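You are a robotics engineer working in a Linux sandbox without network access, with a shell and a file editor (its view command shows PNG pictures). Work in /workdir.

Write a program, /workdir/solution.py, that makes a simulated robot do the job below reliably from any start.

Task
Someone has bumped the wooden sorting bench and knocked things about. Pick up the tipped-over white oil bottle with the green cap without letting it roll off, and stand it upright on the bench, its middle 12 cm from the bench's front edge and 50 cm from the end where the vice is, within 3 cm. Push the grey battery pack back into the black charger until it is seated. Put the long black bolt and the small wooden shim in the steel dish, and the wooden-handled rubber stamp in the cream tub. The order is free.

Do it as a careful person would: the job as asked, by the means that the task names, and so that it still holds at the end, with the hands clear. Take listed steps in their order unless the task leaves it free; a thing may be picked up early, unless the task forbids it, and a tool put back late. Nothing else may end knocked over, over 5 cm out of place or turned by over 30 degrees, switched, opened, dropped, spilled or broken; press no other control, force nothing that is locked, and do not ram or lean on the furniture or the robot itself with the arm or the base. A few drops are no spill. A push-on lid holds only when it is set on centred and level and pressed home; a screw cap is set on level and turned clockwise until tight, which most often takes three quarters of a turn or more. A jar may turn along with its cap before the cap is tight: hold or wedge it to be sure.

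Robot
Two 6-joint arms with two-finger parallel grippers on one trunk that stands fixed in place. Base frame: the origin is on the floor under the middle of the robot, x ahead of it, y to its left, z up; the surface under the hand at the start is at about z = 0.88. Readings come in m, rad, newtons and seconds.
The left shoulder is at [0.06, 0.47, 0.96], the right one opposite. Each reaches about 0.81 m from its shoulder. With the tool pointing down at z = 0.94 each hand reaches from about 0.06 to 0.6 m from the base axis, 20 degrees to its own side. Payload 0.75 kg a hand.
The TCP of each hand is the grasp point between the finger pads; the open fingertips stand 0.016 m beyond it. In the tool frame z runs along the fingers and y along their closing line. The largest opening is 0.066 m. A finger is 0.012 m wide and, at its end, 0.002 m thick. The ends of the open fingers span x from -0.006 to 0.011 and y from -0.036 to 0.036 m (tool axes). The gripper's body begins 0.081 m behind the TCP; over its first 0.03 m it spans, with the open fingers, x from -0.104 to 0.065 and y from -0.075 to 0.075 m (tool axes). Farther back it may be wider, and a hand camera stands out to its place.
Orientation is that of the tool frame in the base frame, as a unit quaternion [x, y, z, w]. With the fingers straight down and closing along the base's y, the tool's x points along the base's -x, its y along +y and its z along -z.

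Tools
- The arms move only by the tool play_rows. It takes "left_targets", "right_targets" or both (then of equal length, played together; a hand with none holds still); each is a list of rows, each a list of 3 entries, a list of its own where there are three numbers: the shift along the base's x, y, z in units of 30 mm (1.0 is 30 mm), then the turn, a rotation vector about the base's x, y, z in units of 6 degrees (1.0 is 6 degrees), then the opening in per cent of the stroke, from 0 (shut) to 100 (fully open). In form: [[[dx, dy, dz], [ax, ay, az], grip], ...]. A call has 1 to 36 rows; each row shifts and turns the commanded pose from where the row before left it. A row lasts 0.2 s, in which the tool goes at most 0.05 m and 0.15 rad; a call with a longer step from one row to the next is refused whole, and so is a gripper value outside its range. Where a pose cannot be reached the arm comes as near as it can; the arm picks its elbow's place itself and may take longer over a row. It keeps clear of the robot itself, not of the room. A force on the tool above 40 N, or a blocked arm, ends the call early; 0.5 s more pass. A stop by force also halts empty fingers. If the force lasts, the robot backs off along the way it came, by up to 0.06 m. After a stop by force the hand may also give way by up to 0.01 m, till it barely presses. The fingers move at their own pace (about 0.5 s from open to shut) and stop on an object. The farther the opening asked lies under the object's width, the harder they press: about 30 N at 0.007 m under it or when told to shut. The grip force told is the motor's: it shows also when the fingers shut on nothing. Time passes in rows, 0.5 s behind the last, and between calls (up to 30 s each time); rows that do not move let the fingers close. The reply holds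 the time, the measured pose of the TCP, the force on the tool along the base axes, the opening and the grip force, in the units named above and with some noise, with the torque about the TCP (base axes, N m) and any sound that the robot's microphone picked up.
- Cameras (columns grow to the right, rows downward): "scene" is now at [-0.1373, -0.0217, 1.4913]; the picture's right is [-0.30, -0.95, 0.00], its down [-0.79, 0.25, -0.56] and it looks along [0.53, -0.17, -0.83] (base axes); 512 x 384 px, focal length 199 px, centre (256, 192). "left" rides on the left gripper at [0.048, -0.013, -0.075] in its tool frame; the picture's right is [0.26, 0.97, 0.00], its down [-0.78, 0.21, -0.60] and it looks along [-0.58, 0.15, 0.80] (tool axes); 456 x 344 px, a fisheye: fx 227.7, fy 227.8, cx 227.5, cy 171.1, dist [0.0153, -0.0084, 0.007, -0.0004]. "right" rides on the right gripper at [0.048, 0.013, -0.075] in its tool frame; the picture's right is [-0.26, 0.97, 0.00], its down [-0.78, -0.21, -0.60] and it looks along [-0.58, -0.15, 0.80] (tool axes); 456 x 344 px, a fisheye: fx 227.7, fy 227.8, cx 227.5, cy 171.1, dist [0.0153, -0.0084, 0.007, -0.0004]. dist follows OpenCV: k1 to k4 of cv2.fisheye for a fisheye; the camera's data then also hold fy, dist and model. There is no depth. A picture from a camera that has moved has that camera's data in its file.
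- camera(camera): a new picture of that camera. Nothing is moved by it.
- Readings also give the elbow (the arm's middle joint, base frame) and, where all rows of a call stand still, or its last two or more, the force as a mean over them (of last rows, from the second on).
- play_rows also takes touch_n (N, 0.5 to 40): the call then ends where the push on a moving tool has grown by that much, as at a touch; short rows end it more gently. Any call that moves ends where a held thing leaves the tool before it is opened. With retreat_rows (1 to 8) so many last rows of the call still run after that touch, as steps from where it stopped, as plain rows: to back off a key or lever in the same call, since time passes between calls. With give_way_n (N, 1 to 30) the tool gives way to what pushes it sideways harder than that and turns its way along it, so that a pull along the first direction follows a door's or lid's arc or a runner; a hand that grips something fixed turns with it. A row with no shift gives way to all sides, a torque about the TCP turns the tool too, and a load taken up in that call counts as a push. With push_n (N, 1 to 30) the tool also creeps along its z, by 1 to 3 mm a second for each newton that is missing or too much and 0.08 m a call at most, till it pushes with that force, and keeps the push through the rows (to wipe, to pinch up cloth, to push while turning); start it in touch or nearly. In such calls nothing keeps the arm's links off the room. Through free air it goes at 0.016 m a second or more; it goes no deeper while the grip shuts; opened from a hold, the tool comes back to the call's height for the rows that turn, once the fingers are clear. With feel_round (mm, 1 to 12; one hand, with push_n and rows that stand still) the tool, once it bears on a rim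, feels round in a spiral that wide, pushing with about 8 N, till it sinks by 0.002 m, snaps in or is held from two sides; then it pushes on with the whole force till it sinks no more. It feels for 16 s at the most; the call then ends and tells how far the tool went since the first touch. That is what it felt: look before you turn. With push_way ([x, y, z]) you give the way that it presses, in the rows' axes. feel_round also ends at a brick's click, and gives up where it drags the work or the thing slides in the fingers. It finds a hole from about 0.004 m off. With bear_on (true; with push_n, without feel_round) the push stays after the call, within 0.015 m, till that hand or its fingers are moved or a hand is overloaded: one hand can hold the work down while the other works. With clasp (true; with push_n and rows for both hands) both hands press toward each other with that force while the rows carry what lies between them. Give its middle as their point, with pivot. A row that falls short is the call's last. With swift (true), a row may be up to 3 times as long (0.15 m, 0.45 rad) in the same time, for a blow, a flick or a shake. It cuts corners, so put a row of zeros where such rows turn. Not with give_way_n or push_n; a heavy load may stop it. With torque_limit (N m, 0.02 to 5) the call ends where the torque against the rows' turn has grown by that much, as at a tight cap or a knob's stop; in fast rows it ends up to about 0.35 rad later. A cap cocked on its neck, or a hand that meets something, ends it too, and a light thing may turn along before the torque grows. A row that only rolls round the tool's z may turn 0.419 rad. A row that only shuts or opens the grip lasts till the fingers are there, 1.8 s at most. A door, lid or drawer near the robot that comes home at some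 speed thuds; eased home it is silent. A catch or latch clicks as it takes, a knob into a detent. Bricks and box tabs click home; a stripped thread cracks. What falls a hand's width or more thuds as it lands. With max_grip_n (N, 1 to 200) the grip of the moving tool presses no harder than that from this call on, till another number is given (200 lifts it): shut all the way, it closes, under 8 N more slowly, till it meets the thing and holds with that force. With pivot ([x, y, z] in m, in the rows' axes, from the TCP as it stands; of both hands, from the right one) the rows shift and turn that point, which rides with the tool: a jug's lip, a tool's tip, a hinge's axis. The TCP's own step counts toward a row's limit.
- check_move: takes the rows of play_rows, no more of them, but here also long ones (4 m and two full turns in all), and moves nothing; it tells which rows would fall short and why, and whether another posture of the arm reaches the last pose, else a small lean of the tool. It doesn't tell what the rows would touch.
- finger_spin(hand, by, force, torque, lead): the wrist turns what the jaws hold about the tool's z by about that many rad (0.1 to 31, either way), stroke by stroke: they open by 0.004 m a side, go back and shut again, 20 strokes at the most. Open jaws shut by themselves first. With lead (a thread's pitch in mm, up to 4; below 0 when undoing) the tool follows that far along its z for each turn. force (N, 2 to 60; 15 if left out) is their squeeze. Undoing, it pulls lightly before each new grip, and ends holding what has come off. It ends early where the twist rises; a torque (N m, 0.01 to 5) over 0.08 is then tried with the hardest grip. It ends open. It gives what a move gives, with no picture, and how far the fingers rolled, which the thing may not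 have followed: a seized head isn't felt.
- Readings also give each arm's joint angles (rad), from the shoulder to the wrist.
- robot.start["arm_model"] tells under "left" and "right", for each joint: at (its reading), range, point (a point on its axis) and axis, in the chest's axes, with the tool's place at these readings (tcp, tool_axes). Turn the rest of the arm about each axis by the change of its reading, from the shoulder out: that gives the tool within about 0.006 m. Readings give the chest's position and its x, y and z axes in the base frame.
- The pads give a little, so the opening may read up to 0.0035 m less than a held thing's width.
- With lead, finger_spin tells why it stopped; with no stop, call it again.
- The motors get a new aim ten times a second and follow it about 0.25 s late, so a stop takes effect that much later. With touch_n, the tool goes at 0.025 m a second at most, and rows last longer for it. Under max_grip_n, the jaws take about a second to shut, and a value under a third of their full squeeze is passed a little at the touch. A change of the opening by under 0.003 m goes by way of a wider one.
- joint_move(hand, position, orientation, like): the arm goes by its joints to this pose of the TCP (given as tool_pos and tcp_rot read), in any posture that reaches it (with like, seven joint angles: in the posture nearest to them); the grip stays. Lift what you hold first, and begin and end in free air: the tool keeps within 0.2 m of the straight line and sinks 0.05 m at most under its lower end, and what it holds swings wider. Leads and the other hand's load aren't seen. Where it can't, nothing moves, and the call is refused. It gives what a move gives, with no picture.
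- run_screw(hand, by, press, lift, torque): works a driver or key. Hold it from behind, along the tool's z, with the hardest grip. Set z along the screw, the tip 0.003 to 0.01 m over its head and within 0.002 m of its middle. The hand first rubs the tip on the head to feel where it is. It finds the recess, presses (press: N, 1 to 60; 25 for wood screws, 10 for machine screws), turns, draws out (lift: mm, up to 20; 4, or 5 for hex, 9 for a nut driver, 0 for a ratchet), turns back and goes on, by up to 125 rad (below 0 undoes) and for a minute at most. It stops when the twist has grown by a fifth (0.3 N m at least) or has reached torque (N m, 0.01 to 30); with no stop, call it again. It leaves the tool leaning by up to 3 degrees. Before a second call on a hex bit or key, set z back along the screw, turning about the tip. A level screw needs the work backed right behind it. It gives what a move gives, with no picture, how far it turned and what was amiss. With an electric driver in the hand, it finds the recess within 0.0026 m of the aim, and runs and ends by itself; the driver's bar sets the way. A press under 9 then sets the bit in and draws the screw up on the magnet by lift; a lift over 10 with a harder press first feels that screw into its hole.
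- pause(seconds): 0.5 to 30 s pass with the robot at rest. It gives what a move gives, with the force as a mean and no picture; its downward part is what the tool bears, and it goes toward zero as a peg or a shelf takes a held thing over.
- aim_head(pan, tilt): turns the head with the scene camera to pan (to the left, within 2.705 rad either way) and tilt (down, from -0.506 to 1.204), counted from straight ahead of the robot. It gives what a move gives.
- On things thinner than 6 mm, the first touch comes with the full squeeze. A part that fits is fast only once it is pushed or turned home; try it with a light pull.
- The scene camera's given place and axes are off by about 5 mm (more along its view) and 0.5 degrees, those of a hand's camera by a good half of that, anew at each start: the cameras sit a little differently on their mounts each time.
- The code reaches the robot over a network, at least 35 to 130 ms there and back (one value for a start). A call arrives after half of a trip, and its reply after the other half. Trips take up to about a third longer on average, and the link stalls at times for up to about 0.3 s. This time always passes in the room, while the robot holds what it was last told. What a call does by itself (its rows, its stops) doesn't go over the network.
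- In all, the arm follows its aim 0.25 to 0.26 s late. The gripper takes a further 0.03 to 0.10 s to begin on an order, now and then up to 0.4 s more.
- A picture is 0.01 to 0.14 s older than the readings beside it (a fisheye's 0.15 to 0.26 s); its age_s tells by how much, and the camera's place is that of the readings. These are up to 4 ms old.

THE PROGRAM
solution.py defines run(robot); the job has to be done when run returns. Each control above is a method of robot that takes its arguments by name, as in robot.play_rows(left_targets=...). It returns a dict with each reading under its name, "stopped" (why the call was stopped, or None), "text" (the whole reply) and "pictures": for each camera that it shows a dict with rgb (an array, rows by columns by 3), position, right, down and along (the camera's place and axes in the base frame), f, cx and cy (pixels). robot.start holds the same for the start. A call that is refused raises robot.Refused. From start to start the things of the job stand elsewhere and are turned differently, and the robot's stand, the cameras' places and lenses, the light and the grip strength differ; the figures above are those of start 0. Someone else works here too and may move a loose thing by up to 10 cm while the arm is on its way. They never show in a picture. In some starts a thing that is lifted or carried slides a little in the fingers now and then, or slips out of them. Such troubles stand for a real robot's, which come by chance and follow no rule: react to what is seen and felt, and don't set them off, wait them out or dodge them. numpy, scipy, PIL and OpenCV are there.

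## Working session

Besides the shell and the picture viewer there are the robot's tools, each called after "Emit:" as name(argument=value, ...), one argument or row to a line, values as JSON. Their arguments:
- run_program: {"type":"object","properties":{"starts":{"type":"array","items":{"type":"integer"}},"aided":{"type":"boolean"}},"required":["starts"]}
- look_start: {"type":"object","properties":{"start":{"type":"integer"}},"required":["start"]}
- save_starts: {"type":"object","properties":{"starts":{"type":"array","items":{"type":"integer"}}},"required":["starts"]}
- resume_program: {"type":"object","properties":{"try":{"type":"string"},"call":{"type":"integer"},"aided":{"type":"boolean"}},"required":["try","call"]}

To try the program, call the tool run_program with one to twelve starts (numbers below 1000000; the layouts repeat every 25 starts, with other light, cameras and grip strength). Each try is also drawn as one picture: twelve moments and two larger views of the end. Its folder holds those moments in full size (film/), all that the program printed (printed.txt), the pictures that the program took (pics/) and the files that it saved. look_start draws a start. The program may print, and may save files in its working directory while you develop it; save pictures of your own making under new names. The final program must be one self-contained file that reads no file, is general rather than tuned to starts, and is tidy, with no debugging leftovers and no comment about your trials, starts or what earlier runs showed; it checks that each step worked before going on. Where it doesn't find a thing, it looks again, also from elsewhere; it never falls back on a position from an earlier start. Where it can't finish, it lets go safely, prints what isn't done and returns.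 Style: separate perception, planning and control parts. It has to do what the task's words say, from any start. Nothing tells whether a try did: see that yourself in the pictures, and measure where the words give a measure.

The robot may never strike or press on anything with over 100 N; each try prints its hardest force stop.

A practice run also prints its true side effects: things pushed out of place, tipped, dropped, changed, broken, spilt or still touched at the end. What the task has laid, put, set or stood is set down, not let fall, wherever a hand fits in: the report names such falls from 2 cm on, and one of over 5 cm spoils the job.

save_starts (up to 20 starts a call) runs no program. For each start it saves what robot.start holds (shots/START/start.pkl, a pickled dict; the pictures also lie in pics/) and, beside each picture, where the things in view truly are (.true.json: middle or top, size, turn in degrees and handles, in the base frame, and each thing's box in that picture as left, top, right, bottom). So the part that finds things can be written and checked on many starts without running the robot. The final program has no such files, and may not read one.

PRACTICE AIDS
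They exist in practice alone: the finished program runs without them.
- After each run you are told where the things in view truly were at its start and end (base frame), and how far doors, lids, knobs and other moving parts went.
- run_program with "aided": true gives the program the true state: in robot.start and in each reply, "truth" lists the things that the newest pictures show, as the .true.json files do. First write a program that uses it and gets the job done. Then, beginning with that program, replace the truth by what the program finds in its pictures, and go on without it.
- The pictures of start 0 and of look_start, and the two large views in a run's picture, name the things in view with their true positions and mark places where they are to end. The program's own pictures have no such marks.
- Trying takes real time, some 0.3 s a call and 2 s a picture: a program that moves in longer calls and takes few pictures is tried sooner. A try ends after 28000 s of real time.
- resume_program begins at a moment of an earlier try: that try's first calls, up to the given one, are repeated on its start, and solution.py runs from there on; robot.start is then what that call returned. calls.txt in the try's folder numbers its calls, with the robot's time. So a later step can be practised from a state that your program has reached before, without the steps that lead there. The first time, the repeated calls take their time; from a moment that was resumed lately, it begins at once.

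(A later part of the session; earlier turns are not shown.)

```bash
cd /workdir; cat src/p4a_paths.py src/p4b_grasps.py
```

```text
# ======================================================================================
# Planning
# ======================================================================================

EASY_REACH, LONGEST_REACH = 0.58, 0.603


def raised(kin, q, heights, way=UP):
    """The postures with the tool lifted by the given heights, and drawn in where the arm would have to stretch."""
    reach = np.maximum(length(kin.links(q + kin.error[:6])[1]), EASY_REACH)
    return kin.joints(shifted(kin.tool(q), np.asarray(heights)[..., None] * way), reach)


def route(world, kin, start, end, gap, load=None, floor=0.0, margin=0.02):
    """A path that rises, crosses just high enough to keep the margin, and sinks; and its least free space."""
    count = int(np.clip(np.abs(end - start).max() / 0.05, 3, 48))
    line, heights = np.linspace(start, end, count), np.r_[np.arange(0, 0.1, 0.0125), np.arange(0.1, 0.27, 0.025)]
    need, best = np.zeros(count), np.full(count, -1.0)
    for height in heights:
        tight = np.flatnonzero(best < margin)
        if len(tight):
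            q = raised(kin, line[tight], height)
            room = np.where(kin.freedom(q) > -0.08, world.room(kin, np.nan_to_num(q), gap, load, floor, 3), -1)
            better = room > best[tight] + 0.001
            need[tight[better]], best[tight[better]] = height, room[better]
    need = np.maximum(need, np.maximum(np.r_[need[1:], 0], np.r_[0, need[:-1]]))
    need = np.minimum(np.maximum.accumulate(need), np.maximum.accumulate(need[::-1])[::-1])
    path = np.vstack([raised(kin, start, np.linspace(0, need[0], 5)[1:-1]), raised(kin, line, need),
                      raised(kin, end, np.linspace(need[-1], 0, 5)[1:-1]), end])
    if np.isnan(path).any() or kin.freedom(path).min() < min(-0.08, kin.freedom(start)):
        return line, -1.0
    return path, world.room(kin, path[3:-4], gap, load, floor).min()


def seen_share(world, arm, q, points, without):
    """For each posture, the share of the points that the hand's camera would show."""
    eyes, clear = arm.kin.camera(q), clear_pixels(arm.lens, arm.kin.lens(), arm.gap, arm.load)
    inside = sample(clear, arm.lens.pixels(apply(inverse(eyes), points))) > 0
    ways = unit(eyes[:, None, :3, 3] - points)
    sight = points[:, None] + ways[:, :, None] * np.arange(0.01, 0.14, 0.012)[:, None]
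    return (inside & (world.distance(sight, without, 0.0).min(-1) > 0)).mean(1)


def lookouts(world, arm, points, name, count, floor, rng):
    """Postures from which the hand's camera sees the points of a thing well, each from another side."""
    kin, middle = arm.kin, points.mean(0)
    nearest = 0.11 + 0.8 * length(points - middle).max()
    heading, tilt, roll, ahead, far = rng.uniform([-1.3, -0.4, -0.5, 0.05, nearest], [1.3, 0.9, 0.5, 0.45, nearest + 0.17],
                                                  (2500, 5)).T
    R = attitude(kin.bearing(middle) + heading, tilt, roll)
    sight = far[:, None] * unit(np.c_[-ahead, 0.15 * ahead * kin.sign, np.ones(len(far))])
    q = kin.joints(pose(R, middle - (R @ (kin.lens()[:3, 3] + sight)[..., None])[..., 0]))
    q = q[(kin.ease(q) > 0.05) & (q[:, 2] > 0.8)]
    q = q[kin.tool(q)[:, Z, 3] > BENCH_Z + floor + 0.03][:300]
    q = q[world.room(kin, q, arm.gap, arm.load, floor, 3) > 0.022] if len(q) else q
    if not len(q):
        return []
    eyes = kin.camera(q)[:, :3, 3] - middle
    value = seen_share(world, arm, q, points, [name]) ** 2 / length(eyes) * np.minimum(1, unit(eyes)[:, Z] / 0.7)
    chosen = [arm.q]
    for _ in range(count):
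        best = np.argmax(value * np.exp(-0.1 * np.abs(q - chosen[-1]).max(1)))
        chosen.append(q[best])
        value = value * (1 - 0.9 * np.exp(-(length(unit(eyes) - unit(eyes[best])) / 0.5) ** 2))
    return chosen[1:]


def survey_postures(world, arm, count, rng):
    """Postures high over one arm's half of the bench that show it and its edges, and that calibrate the arm."""
    kin, bench = arm.kin, world.bench
    first, last = (-0.62, -0.05) if kin.side == 'left' else (-0.95, -0.35)
    spots = apply(bench, rng.uniform([-0.02, first, 0.18], [0.28, last, 0.25], (1500, 3)))
    heading, tilt, roll = rng.uniform([-1.3, -0.6, -0.25], [1.3, 0.6, 0.25], (len(spots), 3)).T
    q = kin.joints(pose(attitude(kin.bearing(spots) + heading, tilt, roll), spots))
    q = q[(kin.ease(q) > 0.08) & (q[:, 2] > 0.75)][:400]
    q = q[world.room(kin, q, MAX_GAP, floor=0.12, stride=3) > 0.025]
    eyes = kin.camera(q)
    clear = clear_pixels(arm.lens, kin.lens(), MAX_GAP)

    def quality(x, y, z=0.0):
        local = apply(inverse(eyes), apply(bench, np.stack(np.broadcast_arrays(x, y, z), -1)))
        far = length(local)
        return sample(clear, arm.lens.pixels(local)) * np.minimum(1, (0.3 / far) ** 2) * (far < 0.55)

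    inside = apply(inverse(bench), eyes[:, :3, 3])
    along, across = np.arange(first, min(last, -0.24), 0.04), np.arange(0.2, 0.44, 0.03)
    top = quality(*grid(np.arange(0.02, 0.48, 0.04), np.arange(first - 0.06, min(last + 0.1, -0.12), 0.04)), 0.02)
    front = np.minimum(quality(-0.03, along), quality(0.06, along)) * (inside[:, [X]] > 0.07)
    end = np.minimum(quality(across, -0.04), quality(across, 0.05)) * (inside[:, [Y]] < -0.04)
    seen = np.c_[top, front, end]
    worth = np.concatenate([np.full(part.shape[1], share / part.shape[1])
                            for part, share in ((top, 1.0), (front, 0.15), (end, 0.15))])
    slopes = np.stack([difference(kin.camera(q, kin.error + 1e-3 * e), eyes) for e in np.diag(kin.ERROR_SPREAD)], -1)
    slopes = slopes / 1e-3 / Calibration.PLAY[:, None]
    gains = np.swapaxes(slopes, 1, 2) @ slopes
    known, novel, chosen = np.eye(18), np.ones(len(q)), []
    for _ in range(count):
        learnt = np.linalg.slogdet(known + gains)[1] - np.linalg.slogdet(known)[1]
        best = np.argmax((seen @ worth + 0.02 * learnt) * novel)
        chosen.append(q[best])
        worth, known = worth * (1 - 0.45 * seen[best]), known + gains[best]
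        novel[length(inside - inside[best]) < 0.05] *= 0.5
    return sorted(chosen, key=lambda posture: -kin.sign * posture[0])
OPEN_MARGIN, RELEASE_MARGIN = 22 * MM, 12 * MM
HOVER, MOST_LEAN = 0.06, 1.05
YAWS, TILTS = np.radians(np.arange(0, 360, 15)), np.radians(np.arange(-55, 56, 5))
LONGEST_FALL = 18 * MM


@dataclass
class Pinch:
    """Where the pads may close on a thing, in mm.

    points are in the thing's frame, the best one first. The fingers close along its axis, or any way across its z
    if that is None, and that line may slope by lean. The fingertips stay at least tips above the bench.
    With sidelong, the hand's camera should see the held thing from the side rather than along its z.
    """
    points: list
    axis: int | None
    width: float
    lean: float = 0.12
    tips: float = 3.0
    sidelong: bool = False


PINCHES = {
    'bottle': [Pinch([(0, 0, z) for z in (54, 46, 62, 70)], None, 45.6, lean=0.27)],
    'stamp': [Pinch([(0, 0, 60)], None, 31)],
    'shim': [Pinch([(x, y, z) for x in (0, -15, 15, -30, 30, -44, 44)], axis, width)
             for axis, width, y, z in ((Y, 11.8, 0, 9.8), (Z, 19.6, 0, 9.8))],
    'bolt': [Pinch([(0, 0, z) for z in (24, 15, 33, 42)], X, 5.4, lean=0.3, tips=0.0)],
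    'battery': [Pinch([(0, 0, 44)], axis, width, sidelong=True) for axis, width in ((X, 51), (Y, 45.8))],
    'charger': [Pinch([(x, y, 23.6) for y in (0, 14, -14)], Z, 47.5, lean=0.8) for x in (29, -29)],
    'loaded charger': [Pinch([(x, y, 23.6)], Z, 47.5, lean=0.8) for x in (29, -29) for y in (-20, -34, 53)]
                      + [Pinch([SEAT / MM + (0, 0, 44)], X, 51, lean=0.6)],
}


@dataclass
class Held:
    """A thing between the fingers: its pose in the tool frame and its width there."""
    name: str
    place: np.ndarray
    width: float
    doubtful: bool = False

    @property
    def points(self):
        return apply(self.place, MODELS[self.name].points)


@dataclass
class Goals:
    """Poses that a thing may be left in and their costs.

    It comes from rise away, from above or else along an axis given in its own frame, and ends over a floor.
    The last part of that way, entry long, has to be kept exactly. The fingers may lean by most_lean.
    """
    poses: np.ndarray
    costs: np.ndarray
    rise: float
    floor: float = 0.0
    axis: np.ndarray | None = None
    entry: float = 0.0
    most_lean: float = MOST_LEAN

    def way(self, place):
        return UP if self.axis is None else place[..., :3, :3] @ self.axis

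    def approach(self, world, kin, q, gap, held, place):
        """The cost of the last part of the way to one of the goals, at which the arm has the posture q."""
        return passage(world, kin, straight(kin, q, self.rise, self.way(place)), gap, held.points)


@dataclass
class RolledGoals(Goals):
    """Goals to which a thing is rolled from its start, in touch with the bench.

    Short of least_tilt it might balance on its edge, so from there the loosened fingers shove it on.
    """
    start: np.ndarray | None = None
    least_tilt: float = 0.0

    def tools(self, held, start, end):
        """The tool's poses through the roll and, last, at the end of the shove."""
        model, shares = MODELS[held.name], np.linspace(0, 1, 13)[:, None]
        centred = pose(p=model.middle)
        poses = nudged(start @ centred, shares * difference(end @ centred, start @ centred)) @ inverse(centred)
        hulls = apply(poses, model.hull)
        low = hulls[..., Z].min(-1, keepdims=True)
        tools = shifted(poses, (low[0] + shares * (low[-1] - low[0]) - low) * UP) @ inverse(held.place)
        lever = apply(tools[-1], Gripper.PAD) - hulls[-1, np.argmin(hulls[-1, :, Z])]
        further = max(self.least_tilt - np.arccos(end[Z, Z]), 0) * unit(np.cross(UP, end[:3, Z]))
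        return np.concatenate([tools, [shifted(tools[-1], np.cross(further, lever))]])

    def approach(self, world, kin, q, gap, held, place):
        return passage(world, kin, kin.joints(self.tools(held, self.start, place)), gap)


@dataclass
class Plan:
    """An arm, the hold that it takes with fingers that come in at some opening, and the pose that the thing is to get."""
    cost: float
    kin: Kinematics
    held: Held
    goal: np.ndarray
    opening: float = MAX_GAP


def tightness(room):
    """The cost of having little free space."""
    return np.where(room > -2 * MM, (np.maximum(9 * MM - room, 0) / (3.5 * MM)) ** 2, np.inf)


def strain(kin, tools, most_lean=MOST_LEAN):
    """Postures for tool poses, and what each costs: for leaning, nearing a limit, stretching and twisting."""
    q = kin.joints(tools)
    freedom, lean = kin.freedom(q), np.arccos(np.clip(-tools[..., Z, Z], -1, 1))
    cost = 0.8 * lean ** 2 + (np.maximum(0.15 - freedom, 0) / 0.12) ** 2 + (np.maximum(1 - q[..., 2], 0) / 0.27) ** 3
    cost += np.maximum(np.abs(q[..., 3]) - 1.6, 0) / 0.25
    return q, np.where((freedom > 0) & (lean < most_lean), cost, np.inf)


def straight(kin, q, rise=HOVER, way=UP):
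    return raised(kin, q, np.array([0, 0.2, 0.45, 0.7, 1]) * rise, way)


def way_out(tool):
    """The way from which the fingers come to a grasp: from above, but square to the line that they close along."""
    return unit(UP - tool[:3, Y] * tool[Z, Y])


def passage(world, kin, path, gap, load=None):
    """The cost of the fingers' way to a path's first posture, and of their load's where it has less room than there."""
    if kin.freedom(path).min() < -0.04:
        return np.inf
    cost = tightness(world.room(kin, path, gap, floor=-FAR).min())
    if load is not None:
        room = np.minimum(world.distance(apply(kin.tool(path), load)).min(1), 5 * MM)
        cost += ((room[0] - room.min()) / (2.5 * MM)) ** 2 * (room[0] > 0)
    return cost


def grasps(place, pinch):
    """Tool poses for a pinch on a thing that lies at place, and what each costs for being off the best point."""
    R, points = place[:3, :3], np.array(pinch.points) * MM
    ways = (R @ turn(Z, YAWS))[..., X] if pinch.axis is None else R[:, pinch.axis] * [[1], [-1]]
    ways = ways[np.abs(ways[:, Z]) < pinch.lean]
    i, j, tilt = grid(np.arange(len(ways)), np.arange(len(points)), TILTS)
    down = unit(ways[i] * ways[i, Z:] - UP)
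    along = down * np.cos(tilt)[:, None] + np.cross(ways[i], down) * np.sin(tilt)[:, None]
    axes = np.stack([np.cross(ways[i], along), ways[i], along], -1)
    tools = pose(axes, apply(place, points[j]) - axes @ Gripper.PAD)
    lift = np.maximum(BENCH_Z + pinch.tips * MM - Gripper.lowest(tools, pinch.width * MM + OPEN_MARGIN), 0)
    costs = (length(points[j] - points[0]) / 0.045) ** 2 + 6 * ways[i, Z] ** 2 + (lift / 0.015) ** 2
    if pinch.sidelong:
        costs += 2.5 * np.clip((np.abs(axes @ Gripper.SIGHT @ R[:, Z]) - 0.7) / 0.15, 0, 1)
    return shifted(tools, lift[:, None] * UP), costs


def endings(kin, holds, width, goals):
    """Postures and costs, without regard to obstacles, for each hold and each goal."""
    tools = goals.poses @ inverse(holds)[..., None, :, :]
    q, costs = strain(kin, tools, goals.most_lean)
    if goals.entry:
        costs = np.maximum(costs, strain(kin, shifted(tools, goals.entry * goals.way(goals.poses)), goals.most_lean)[1])
    clear = Gripper.lowest(tools, width + RELEASE_MARGIN) > BENCH_Z + goals.floor - 2 * MM
    return q, np.where(clear, costs + goals.costs, np.inf)


def plan_release(world, kin, held, goals, bound=np.inf, near=None):
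    """The cheapest way to leave a held thing at one of the goals, at a cost under the bound; near prefers a posture."""
    q, costs = endings(kin, held.place, held.width, goals)
    if near is not None:
        costs = costs + np.nan_to_num(np.minimum(6 * length(q - near), 1 + 0.1 * length(q - near)))
    order = np.argsort(costs)[:min(600, (costs < bound).sum())]
    gap, best = held.width + RELEASE_MARGIN, None
    for batch in np.array_split(order, len(order) // 60 + 1):
        if not len(batch) or costs[batch[0]] >= bound:
            break
        rough = costs[batch] + tightness(world.room(kin, q[batch], gap, floor=-FAR, stride=5))
        for i, least in sorted(zip(batch, rough), key=lambda pair: pair[1])[:8]:
            if least >= bound:
                break
            cost = costs[i] + goals.approach(world, kin, q[i], gap, held, goals.poses[i])
            if cost < bound:
                best, bound = Plan(cost, kin, held, goals.poses[i]), cost - 0.1
    return best


def options(kin, name, place, goals):
    """Every (least cost, cost at the grasp, posture, hold) that the arm can reach at both ends, cheapest first."""
    scatter = np.random.default_rng(0).exponential(1.0, len(goals.costs))
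    some = np.union1d(np.argsort(goals.costs + scatter)[:500], np.argsort(-scatter)[:100])
    sparse, found = replace(goals, poses=goals.poses[some], costs=goals.costs[some]), []
    for pinch in PINCHES[name]:
        tools, costs = grasps(place, pinch)
        q, effort = strain(kin, tools)
        keep = np.isfinite(effort)
        q, costs, holds = q[keep], (costs + effort)[keep], inverse(tools[keep]) @ place
        ends = np.concatenate([endings(kin, part, pinch.width * MM, sparse)[1].min(1, initial=np.inf)
                               for part in np.array_split(holds, len(holds) // 60 + 1)])
        found += [(costs[i] + ends[i], costs[i], q[i], Held(name, holds[i], pinch.width * MM))
                  for i in np.flatnonzero(np.isfinite(ends))]
    return sorted(found, key=lambda option: option[0])


def plan_transfer(world, arms, name, goals, bound=np.inf):
    """The cheapest way for one of the arms to take a thing to one of the goals, or None."""
    best, emptied = None, world.changed(name, None)
    for kin in arms:
        tried = 0
        for least, cost, q, held in options(kin, name, world.poses[name], goals):
            if least >= bound or tried == 40:
                break
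            openings = np.minimum(held.width + np.array([OPEN_MARGIN, RELEASE_MARGIN]), MAX_GAP)
            path = straight(kin, q, way=way_out(kin.tool(q)))
            tight, opening = min((passage(world, kin, path, gap), gap) for gap in openings)
            if least + tight < bound:
                tried += 1
                plan = plan_release(emptied, kin, held, goals, bound - cost - tight)
                if plan:
                    best = replace(plan, cost=plan.cost + cost + tight, opening=opening)
                    bound = best.cost - 0.1
    return best


def spots(world, name, rests, centres, costs, wanted, floor=0.0, drops=(0,), pitches=(0,)):
    """Goals for setting a thing down over any of the centres, in any turn, with the wanted room beside it.

    It may be let go from the given drops (mm), and with one end raised by the given pitches (degrees).
    """
    model, found = MODELS[name], []
    i, yaw, drop = grid(np.arange(len(centres)), YAWS, np.array(drops) * MM)
    places = pose(turn(Z, yaw), np.c_[centres[i, :2], BENCH_Z + floor + drop])
    for rest, pitch in itertools.product(rests, np.radians(pitches)):
        pitched = model.resting(turn(np.argmin(np.abs(rest[:2, :3]) @ model.half), pitch) @ rest[:3, :3])
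        fall = drop + (apply(pitched, model.middle) - apply(rest, model.middle))[Z]
        poses = (places @ pitched)[fall < LONGEST_FALL]
        room = world.clearance(poses, model.points, [name])
        cost = (costs[i] + fall / 0.008)[fall < LONGEST_FALL]
        found.append((poses[room > 0.5 * MM], (cost + 3 * np.maximum(1 - room / wanted, 0) ** 2)[room > 0.5 * MM]))
    return Goals(*map(np.concatenate, zip(*found)), 0.03, floor)


def goals_inside(world, name, container):
    model, vessel = MODELS[name], MODELS[container]
    radius = max(vessel.half[:2].min() - model.half.max() - 0.008, 0.005)
    offsets = disc(radius, max(radius / 3.2, 0.004))
    goals = spots(world, name, model.rests if model.slender else model.rests[:1], world.middle(container) + offsets,
                  0.3 * (length(offsets) / radius) ** 2, 0.004, FLOORS[container], (0, 4, 8, 12, 16),
                  np.array([0, -1, 1, -2, 2]) * 0.4 / model.half.max() if model.slender else (0,))
    return replace(goals, rise=2 * vessel.half[Z] - FLOORS[container] + 0.022)


def goals_standing(world, name, point):
    offsets = disc(0.02, 0.005)
    return spots(world, name, MODELS[name].rests[:1], point + offsets, (length(offsets) / 0.008) ** 2, 0.012)


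def goals_seated(world, name, charger):
    poses = world.poses[charger] @ pose(turn(Z, np.array([0, np.pi])), SEAT)
    return Goals(poses, np.zeros(2), SOCKET_DEPTH + 0.02, axis=UP, entry=SOCKET_DEPTH, most_lean=1.3)


def goals_leaning(world, name, place, rest, radius, most_turn, leans):
    """Goals from which the charger settles into a rest, near where it lay on its side.

    It leans on an edge of its base; leans gives the angles (degrees) and what each costs.
    """
    box, offsets = MODELS['charger'], disc(1.6 * radius, radius / 7)
    start, world = world.poses[name], world.changed(name, None)
    level = spots(world, 'charger', [rest], apply(place, box.middle) + offsets, 4 * (length(offsets) / radius) ** 2, 0.008)
    turned = np.arccos(np.clip(level.poses[:, :3, Y] @ place[:3, Y], -1, 1)) / most_turn
    side = np.sign(place[Z, X])
    edge = pose(p=[-side * box.half[X], 0, 0])
    poses = level.poses[turned < 1, None] @ edge @ pose(turn(Y, -side * np.radians(list(leans)))) @ inverse(edge)
    costs = (level.costs + 4 * turned ** 2)[turned < 1, None] + list(leans.values())
    clear = world.clearance(poses, MODELS[name].points) > 3 * MM
    return RolledGoals(poses[clear], costs[clear], 0.0, most_lean=1.42, start=start)


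def goals_righted(world, name, place):
    return goals_leaning(world, name, place, MODELS['charger'].rests[0], 0.06, 0.7, {30: 0, 36: 0.3, 42: 0.6})


def goals_laid_back(world, name, place):
    rest = MODELS['charger'].resting(place[:3, :3])
    leans = {0: 0, -7: 0.2, -14: 0.4, -21: 0.7, -28: 1.1, -35: 1.6, -41: 2.6}
    return replace(goals_leaning(world, name, place, rest, 0.032, 0.4, leans), least_tilt=np.radians(73))


def goals_free(world, name, point, tilt_cost=0.0):
    """Goals on the open bench, cheaper near a point; tilt_cost is added for those that are not the right way up."""
    centres = apply(world.bench, np.c_[(*grid(np.arange(0.08, 0.42, 0.035), np.arange(-0.8, -0.24, 0.04), [0.0]),)])
    rests = MODELS[name].rests[:1] if name == 'bottle' else MODELS[name].rests
    goals = spots(world, name, rests, centres, length((centres - point)[:, :2]) / 0.2, 0.035)
    return replace(goals, costs=goals.costs + tilt_cost * (1 - goals.poses[:, Z, Z]))


def plan_relay(world, arms, name, goals, bound, rng):
    """A transfer to a spot on the bench from which a second one reaches the goals; its cost is that of both."""
    free = goals_free(world, name, (world.middle(name) + goals.poses[0, :3, 3]) / 2)
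    ranked = []
    for i in np.argsort(free.costs + rng.exponential(1.5, len(free.costs)))[:60]:
        stop = replace(free, poses=free.poses[[i]], costs=free.costs[[i]])
        least = min([option[0] for kin in arms for option in options(kin, name, world.poses[name], stop)], default=np.inf)
        if least < bound:
            least += min([option[0] for kin in arms for option in options(kin, name, free.poses[i], goals)], default=np.inf)
        ranked.append((least, stop))
    best = None
    for least, stop in sorted(ranked, key=lambda pair: pair[0])[:8]:
        first = plan_transfer(world, arms, name, stop, bound) if least < bound else None
        second = first and plan_transfer(world.changed(name, stop.poses[0]), arms, name, goals, bound - first.cost)
        if second:
            best = replace(first, cost=first.cost + second.cost)
            bound = best.cost - 0.3
    return best


def goals_near(world, name, place):
    """Goals at and close beside a resting pose."""
    offsets = disc(0.04, 0.02)
    rest = MODELS[name].resting(place[:3, :3])
    goals = spots(world, name, [rest], apply(place, MODELS[name].middle) + offsets, length(offsets) / 0.02, 0.03)
    return replace(goals, costs=goals.costs + 4 * length(difference(goals.poses, place)[:, 3:]))


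def tight_only(world, plan):
    """Whether a plan's grasp has room enough, so that clearing other things away would not make it better."""
    tool = world.poses[plan.held.name] @ inverse(plan.held.place)
    path = straight(plan.kin, plan.kin.joints(tool), way=way_out(tool))
    return plan.cost < 10 and passage(world, plan.kin, path, plan.opening) < 1
```

```bash
cd /workdir; cat src/p5_control.py; sed -n 1,250p src/p6_job.py
```

```text
# ======================================================================================
# Control
# ======================================================================================


class Setback(Exception):
    """A step cannot go on as planned; the message tells what was seen or felt."""


class Arm:
    """Moves one arm along paths of joint readings, works its fingers and takes its pictures.

    Friction leaves each joint a dead band round its aim, and weight shifts that band. The arm leads each joint by
    half the band in the way that it is to turn, takes the lead back on arrival and learns the rest from the readings.
    """

    ROW_SHIFT, ROW_TURN, ROWS_PER_CALL = 0.03, np.radians(6), 36
    STRETCHED = 0.8

    def __init__(self, robot, side):
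        self.robot, self.side = robot, side
        self.kin = Kinematics(side, robot.start)
        self.lens = Camera(robot.start['pictures'][side], np.eye(4))
        self.woods = []
        self.opening, self.held = MAX_GAP, None
        self.correction, self.snaps = np.zeros(6), 0
        self._note(robot.start)
        self.aim, self.aim_known = self.q.copy(), np.ones(6, bool)

    def _note(self, reply):
        self.reply = reply
        self.q = self.kin.read(reply)
        self.gap = max(reply[self.side + '_finger_gap'], 0.0)
        self.snaps += any(line.startswith('heard') and ('snap' in line or 'click' in line) for line in reply['text'].splitlines())

    @property
    def tool(self):
        """Where the tool is, by the readings and the latest picture."""
        return nudged(self.kin.tool(self.q), self.correction)

    @property
    def load(self):
        return self.held and self.held.points

    def posture(self, goal):
        return self.kin.joints(nudged(goal, -self.correction), LONGEST_REACH)

    def _aim_for(self, q, lead):
        """The aim that leaves the joints at q; lead is 1 for one that turns up, -1 down and 0 for one at rest."""
        elbow, wrist, tool = self.kin.links(q)
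        out, forearm, lever = length((wrist + tool[:3, 3])[:2] / 2), unit(wrist - elbow), np.cross(UP, tool[:3, Z])
        sag = [0, 3.19 * out - 0.12, 0.37, 0.51 * lever @ forearm, 0.31 * lever @ unit(np.cross(forearm, tool[:3, Z])), 0]
        return q + np.radians(lead * [0.14, 0.32 + 1.6 * out, 0.49, 0.13, 0.21, 0.24] - sag)

    def play(self, steps):
        """Play steps of the commanded pose; returns why the robot stopped, or None."""
        grip = float(np.clip(100 * self.opening / MAX_GAP, 0, 100))
        rows = [[(s[:3] / self.ROW_SHIFT).tolist(), (s[3:] / self.ROW_TURN).tolist(), grip] for s in steps]
        for i in range(0, len(rows), self.ROWS_PER_CALL):
            try:
                self._note(self.robot.play_rows(**{self.side + '_targets': rows[i:i + self.ROWS_PER_CALL]}))
                trouble = self.reply['stopped']
            except self.robot.Refused as refusal:
                trouble = str(refusal)
            if trouble:
                self.aim, self.aim_known = self.q.copy(), np.zeros(6, bool)
                return trouble
        return None

    def _timed(self, path, pace):
        """The path cut into rows that start and end gently and go at most pace each."""
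        places = self.kin.nominal(path)
        steps = difference(places[1:], places[:-1])
        cost = np.max([length(steps[:, :3]), 0.3 * length(steps[:, 3:]), 0.4 * np.abs(np.diff(path[:, 2]))], 0)
        way = np.r_[0, np.cumsum(cost + 1e-9)]
        count = int(way[-1] / pace) + 1
        speed = np.r_[1, np.full(count, 2), 1] if count > 1 else np.ones(1)
        marks = np.r_[0, np.cumsum(speed)] / speed.sum() * way[-1]
        return np.stack([np.interp(marks, way, joint) for joint in path.T], -1)

    def _drive(self, path, pace):
        """Play a path once; returns why the robot stopped, or None, and the joints' leads at the end."""
        path = self._timed(np.vstack([self.q, path]), pace)
        lead, aims = np.zeros(6), [self.aim]
        for a, b in zip(path, path[1:]):
            lead = np.clip(lead + (b - a) / 0.001, -1, 1)
            aim = self._aim_for(b, lead)
            step = difference(self.kin.nominal(aim), self.kin.nominal(aims[-1]))
            parts = int(max(length(step[:3]) / 0.045, length(step[3:]) / 0.135)) + 1
            aims += list(np.linspace(aims[-1], aim, parts + 1)[1:])
        self.aim = self._aim_for(path[-1], np.zeros(6))
        places = self.kin.nominal(np.array(aims + aims[-1:] * 2 + [self.aim]))
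        return self.play(difference(places[1:], places[:-1])), lead

    def follow(self, path, pace=0.012, contact=False):
        """Go along a path of joint readings. With contact the arm is expected to be held up on the way.

        In a nearly straight arm the shoulder's friction alone reads as a force that stops it, so there it goes on.
        """
        path, start = np.asarray(path), self.q
        if not np.isfinite(path).all():
            raise Setback('the arm cannot reach there')
        for _ in range(4):
            stopped, lead = self._drive(path, pace)
            if not stopped or 'force on the tool' not in stopped or self.q[2] > self.STRETCHED:
                break
            path = path[min(np.argmin(length(path - self.q)) + 1, len(path) - 1):]
        if stopped:
            raise Setback('the arm stopped: ' + stopped)
        if not contact:
            miss, driven = self.q - path[-1], np.abs(lead) > 0.99
            trust = np.where(self.aim_known & (np.abs(miss) < 0.015), 0.5, 1.0)
            self.aim = self.aim + miss * trust * driven
            self.aim_known |= driven & (np.ptp(np.vstack([start, path]), axis=0) > 0.03)

    def step_to(self, goal, point=Gripper.PAD, contact=False):
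        """One small move to a pose, minding a point of the tool most.

        The shoulder sticks hardest, so the other joints do it wherever that leans the tool only a little.
        """
        offset, weights = pose(p=point), np.array([1 / 0.3 / MM] * 3 + [1 / 0.01] * 3)
        miss = difference(goal @ offset, self.tool @ offset)
        here = self.kin.tool(self.q) @ offset
        slope = difference(self.kin.tool(self.q + 1e-5 * np.eye(6)) @ offset, here).T / 1e-5
        step = np.linalg.lstsq(slope * weights[:, None] * [1, 0, 1, 1, 1, 1], miss * weights, rcond=1e-6)[0]
        goal_q = self.q + step if length(miss[3:] - slope[3:] @ step) < 0.02 else self.posture(goal)
        if not self.kin.freedom(goal_q) > -0.08:
            raise Setback('the arm cannot reach there')
        self.follow([goal_q], contact=contact)

    def settle(self, goal, point=Gripper.PAD, tolerance=1.0 * MM, tries=4):
        """Close in on a nearby pose until a point of the tool is within the tolerance."""
        former = np.inf
        for _ in range(tries):
            miss = difference(goal @ pose(p=point), self.tool @ pose(p=point))
            if length(miss[:3]) < tolerance and length(miss[3:]) < 0.025:
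                return
            if length(miss[:3]) > max(0.011, 0.7 * former):
                self.relax()
                raise Setback('something holds the hand up')
            former = length(miss[:3])
            self.step_to(goal, point)

    def sink_to(self, goal):
        """Come down the last bit to a pose, aiming a little deeper while friction holds the arm above it."""
        deeper = 0.0
        for _ in range(3):
            self.step_to(shifted(goal, -deeper * UP), contact=True)
            short = (self.tool - goal)[Z, 3]
            if short < 1.2 * MM:
                return
            deeper += min(short, 3.5 * MM)

    def relax(self):
        """Stop pushing, and stay where the arm is."""
        self.follow([self.q], contact=True)

    def set_opening(self, opening):
        opening = min(opening, MAX_GAP)
        if abs(opening - self.opening) > MM:
            self.opening = opening
            self.play(np.zeros((1, 6)))

    def picture(self):
        picture = self.robot.camera(camera=self.side)['pictures'][self.side]
        view = View(picture, self.kin, self.q, self.gap, self.woods)
        self.woods.append(view.wood_rgb)
        return view
# ======================================================================================
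# The job
# ======================================================================================

BENCH_MIDDLE = np.array([0.25, -0.5, 0])


def upright(world, name):
    """Whether a box is on its base, if perhaps propped up by its cord."""
    return world.poses[name][Z, Z] > 0.8


class Task:
    """Bringing one thing to where it belongs; target names the thing that takes it, if there is one."""

    LOOKS_AT_TARGET, MAY_RELAY = 2, True

    def __init__(self, text, name, target=None):
        self.text, self.name, self.target = text, name, target
        self.tries = 0

    def ready(self, world):
        return all(name in world.poses for name in (self.name, self.target) if name)

    def complete(self, world):
        return self.ready(world) and self.done(world)

    def perform(self, worker, arm, plan):
        worker.pick(arm, plan)
        worker.set_down(arm, self.goals, self.target)


class PutIn(Task):
    def goals(self, world):
        return goals_inside(world, self.name, self.target)

    def done(self, world):
        return world.holder(self.name, world.poses[self.name]) == self.target


class Stand(Task):
    SPOT = np.array([0.12, -0.50, 0])

    def goals(self, world):
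        return goals_standing(world, self.name, apply(world.bench, self.SPOT))

    def done(self, world):
        off = world.middle(self.name) - apply(world.bench, self.SPOT)
        return world.poses[self.name][Z, Z] > 0.99 and length(off[:2]) < 0.023


class Roll(Task):
    """Rolling the charger over, which was found lying on its side at place.

    It is never lifted: its cord would twist it in the fingers, and the battery's latch does not bear its weight.
    It settles by itself, so it is sought afresh.
    """

    MAY_RELAY = False

    def __init__(self, text, name, place):
        super().__init__(text, name)
        self.place = place

    def perform(self, worker, arm, plan):
        worker.roll(arm, plan, self.goals(worker.world))
        worker.seek_afresh(self.name)


class SetRight(Roll):
    def goals(self, world):
        return goals_righted(world, self.name, self.place)

    def done(self, world):
        return upright(world, self.name)


class LayBack(Roll):
    def goals(self, world):
        return goals_laid_back(world, self.name, self.place)

    def done(self, world):
        offs = [difference(world.poses[self.name] @ point, self.place @ point) for point in pose(p=[0 * UP, 0.024 * UP])]
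        return all(length(off[:3]) < 0.04 and length(off[3:]) < 0.42 for off in offs)


class Seat(Task):
    LOOKS_AT_TARGET = 3
    snapped = False

    def ready(self, world):
        return super().ready(world) and upright(world, self.target)

    def goals(self, world):
        return goals_seated(world, self.name, self.target)

    def perform(self, worker, arm, plan):
        self.snapped = False
        worker.pick(arm, plan)
        self.snapped = worker.seat(arm, self.goals, self.target)

    def done(self, world):
        """The pictures must show it seated; once the latch has been heard, they need not be so exact."""
        place = inverse(world.poses[self.target]) @ world.poses[self.name]
        aside, above = (10 * MM, 6 * MM) if self.snapped else (5 * MM, 2.5 * MM)
        return place[Z, Z] > 0.97 and length(place[:2, 3] - SEAT[:2]) < aside and place[Z, 3] < SEAT[Z] + above


class Agenda:
    """The tasks of the job. A charger that is found on its side is set on its base for the battery, and then laid back."""

    def __init__(self):
        self.seat, self.righting = Seat('the battery seated in the charger', 'battery', 'charger'), None
        self.tasks = [PutIn('the bolt in the dish', 'bolt', 'dish'), PutIn('the shim in the dish', 'shim', 'dish'),
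                      PutIn('the stamp in the tub', 'stamp', 'tub'), self.seat,
                      Stand('the bottle upright at its place', 'bottle')]

    def things(self):
        return list(dict.fromkeys(name for task in self.tasks for name in (task.name, task.target) if name))

    def revise(self, tracker):
        world = tracker.world
        if self.righting is None and 'charger' in world.poses and not upright(world, 'charger'):
            self.righting = SetRight('the charger on its base', 'charger', world.poses['charger'])
            self.tasks.append(self.righting)
        if self.righting and self.seat.complete(world):
            tracker.join('loaded charger', 'charger', 'battery')
            self.tasks = [task for task in self.tasks if task not in (self.seat, self.righting)]
            self.tasks.append(LayBack('the charger laid back as it was found', 'loaded charger', self.righting.place))


class Worker:
    """Looks, plans and moves, step by step, and checks each step before the next."""

    GOOD_PLAN, MOST_TRIES, MOST_STEPS = 4.5, 8, 45

    def __init__(self, robot):
        self.robot, self.rng = robot, np.random.default_rng(1)
        self.arms = {side: Arm(robot, side) for side in ('left', 'right')}
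        self.kinematics = [arm.kin for arm in self.arms.values()]
        self.calibration = Calibration(self.kinematics)
        self.world = self.tracker = None

    # Moving about

    def floor(self):
        """How high to keep over the bench: missing things may stand anywhere."""
        return max([MODELS[name].tallest for name in self.world.lost], default=0.0)

    def travel(self, arm, q, floor=0.0):
        path, room = route(self.world, arm.kin, arm.q, q, arm.gap, arm.load, max(floor, self.floor()))
        if room < 3 * MM:
            raise Setback('there is no free way')
        arm.correction = np.zeros(6)
        arm.follow(path, 0.022 if arm.held else 0.035)

    def rise(self, arm, height, way=UP):
        arm.follow(raised(arm.kin, arm.q, np.linspace(0, height, 6)[1:], way))

    def descend(self, arm, goal, short, way=UP):
        """From above a pose of the tool, come down until it is a little short of it."""
        height = max((arm.tool - goal)[:3, 3] @ way, short)
        path = raised(arm.kin, arm.posture(goal), np.linspace(height, short, 6), way)
        arm.follow(path, 0.01)

    def park(self, arm):
        rest = arm.kin.joints(pose(attitude(0.9 * arm.kin.sign, 0), [0.2, 0.66 * arm.kin.sign, 1.16]))
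        if np.abs(arm.q - rest).max() > 0.2:
            if self.world:
                self.travel(arm, rest, 0.13)
            else:
                arm.follow(np.linspace(arm.q, rest, 20), 0.04)

    def employ(self, side):
        """An arm to work with; the other one gets out of the way."""
        self.park(self.arms['left' if side == 'right' else 'right'])
        return self.arms[side]

    # Looking

    def look(self, arm, focus=None):
        view = arm.picture()
        if arm.held:
            arm.held = fit_held(arm.held, view, self.world.bodies())
            view.hide(arm.load)
        self.calibration.register(view)
        arm.correction = difference(view.tool, arm.kin.tool(arm.q))
        self.tracker.watch(view, focus)
        return view

    def tour(self, arm, postures, floor, look):
        """Pictures from those of the postures that the arm gets to."""
        views = []
        for q in postures:
            try:
                self.travel(arm, q, floor)
                views.append(look(arm))
            except Setback as setback:
                self.check_hold(arm)
                print(f'A look is left out: {setback}.')
        return views

    def sweep(self, look):
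        """Pictures of the whole bench with both hands."""
        views = []
        for side, count in (('left', 9), ('right', 11)):
            arm = self.employ(side)
            arm.set_opening(MAX_GAP)
            views += self.tour(arm, survey_postures(self.world, arm, count, self.rng), 0.12, look)
        return views

    def survey(self, names):
        """Find the bench, calibrate the arms and find the things."""
        for arm in self.arms.values():
            self.park(arm)
        for pan, tilt in ((-0.05, 0.8), (0.15, 0.9), (-0.25, 0.7)):
            self.robot.aim_head(pan=pan, tilt=tilt)
            rough = rough_bench(self.robot.camera(camera='scene')['pictures']['scene'])
            if rough is not None:
                break
        else:
            raise Setback('the bench is not in sight')
        self.world, views = World(rough), []
        for _ in range(3):
            views += self.sweep(Arm.picture)
            bench = measure_bench(views, rough) if self.calibration.solve(views) > 0.6 else None
            if bench is not None:
                break
        else:
            raise Setback('the edges of the bench cannot be measured')
        self.world = World(bench)
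        self.world.lost = dict.fromkeys(names, apply(bench, BENCH_MIDDLE))
        self.tracker = Tracker(self.world)
        self.tracker.search(views)

    def nearest_arm(self, point):
        busy = [arm for arm in self.arms.values() if arm.held]
        return busy[0] if busy else self.employ(min(self.kinematics, key=lambda kin: length(kin.shoulder - point)).side)

    def seek(self):
        """Find what is missing: first round where it was, then, with free hands, on the whole bench."""
        for name in list(self.world.lost):
            if name in self.world.lost:
                around = self.world.lost[name] * [1, 1, 0] + BENCH_Z * UP
                arm = self.nearest_arm(around)
                if not arm.held:
                    arm.set_opening(MAX_GAP)
                postures = lookouts(self.world, arm, around + disc(0.1, 0.033), name, 4, self.floor(), self.rng)
                views = self.tour(arm, postures, 0.0, self.look)
                if views:
```

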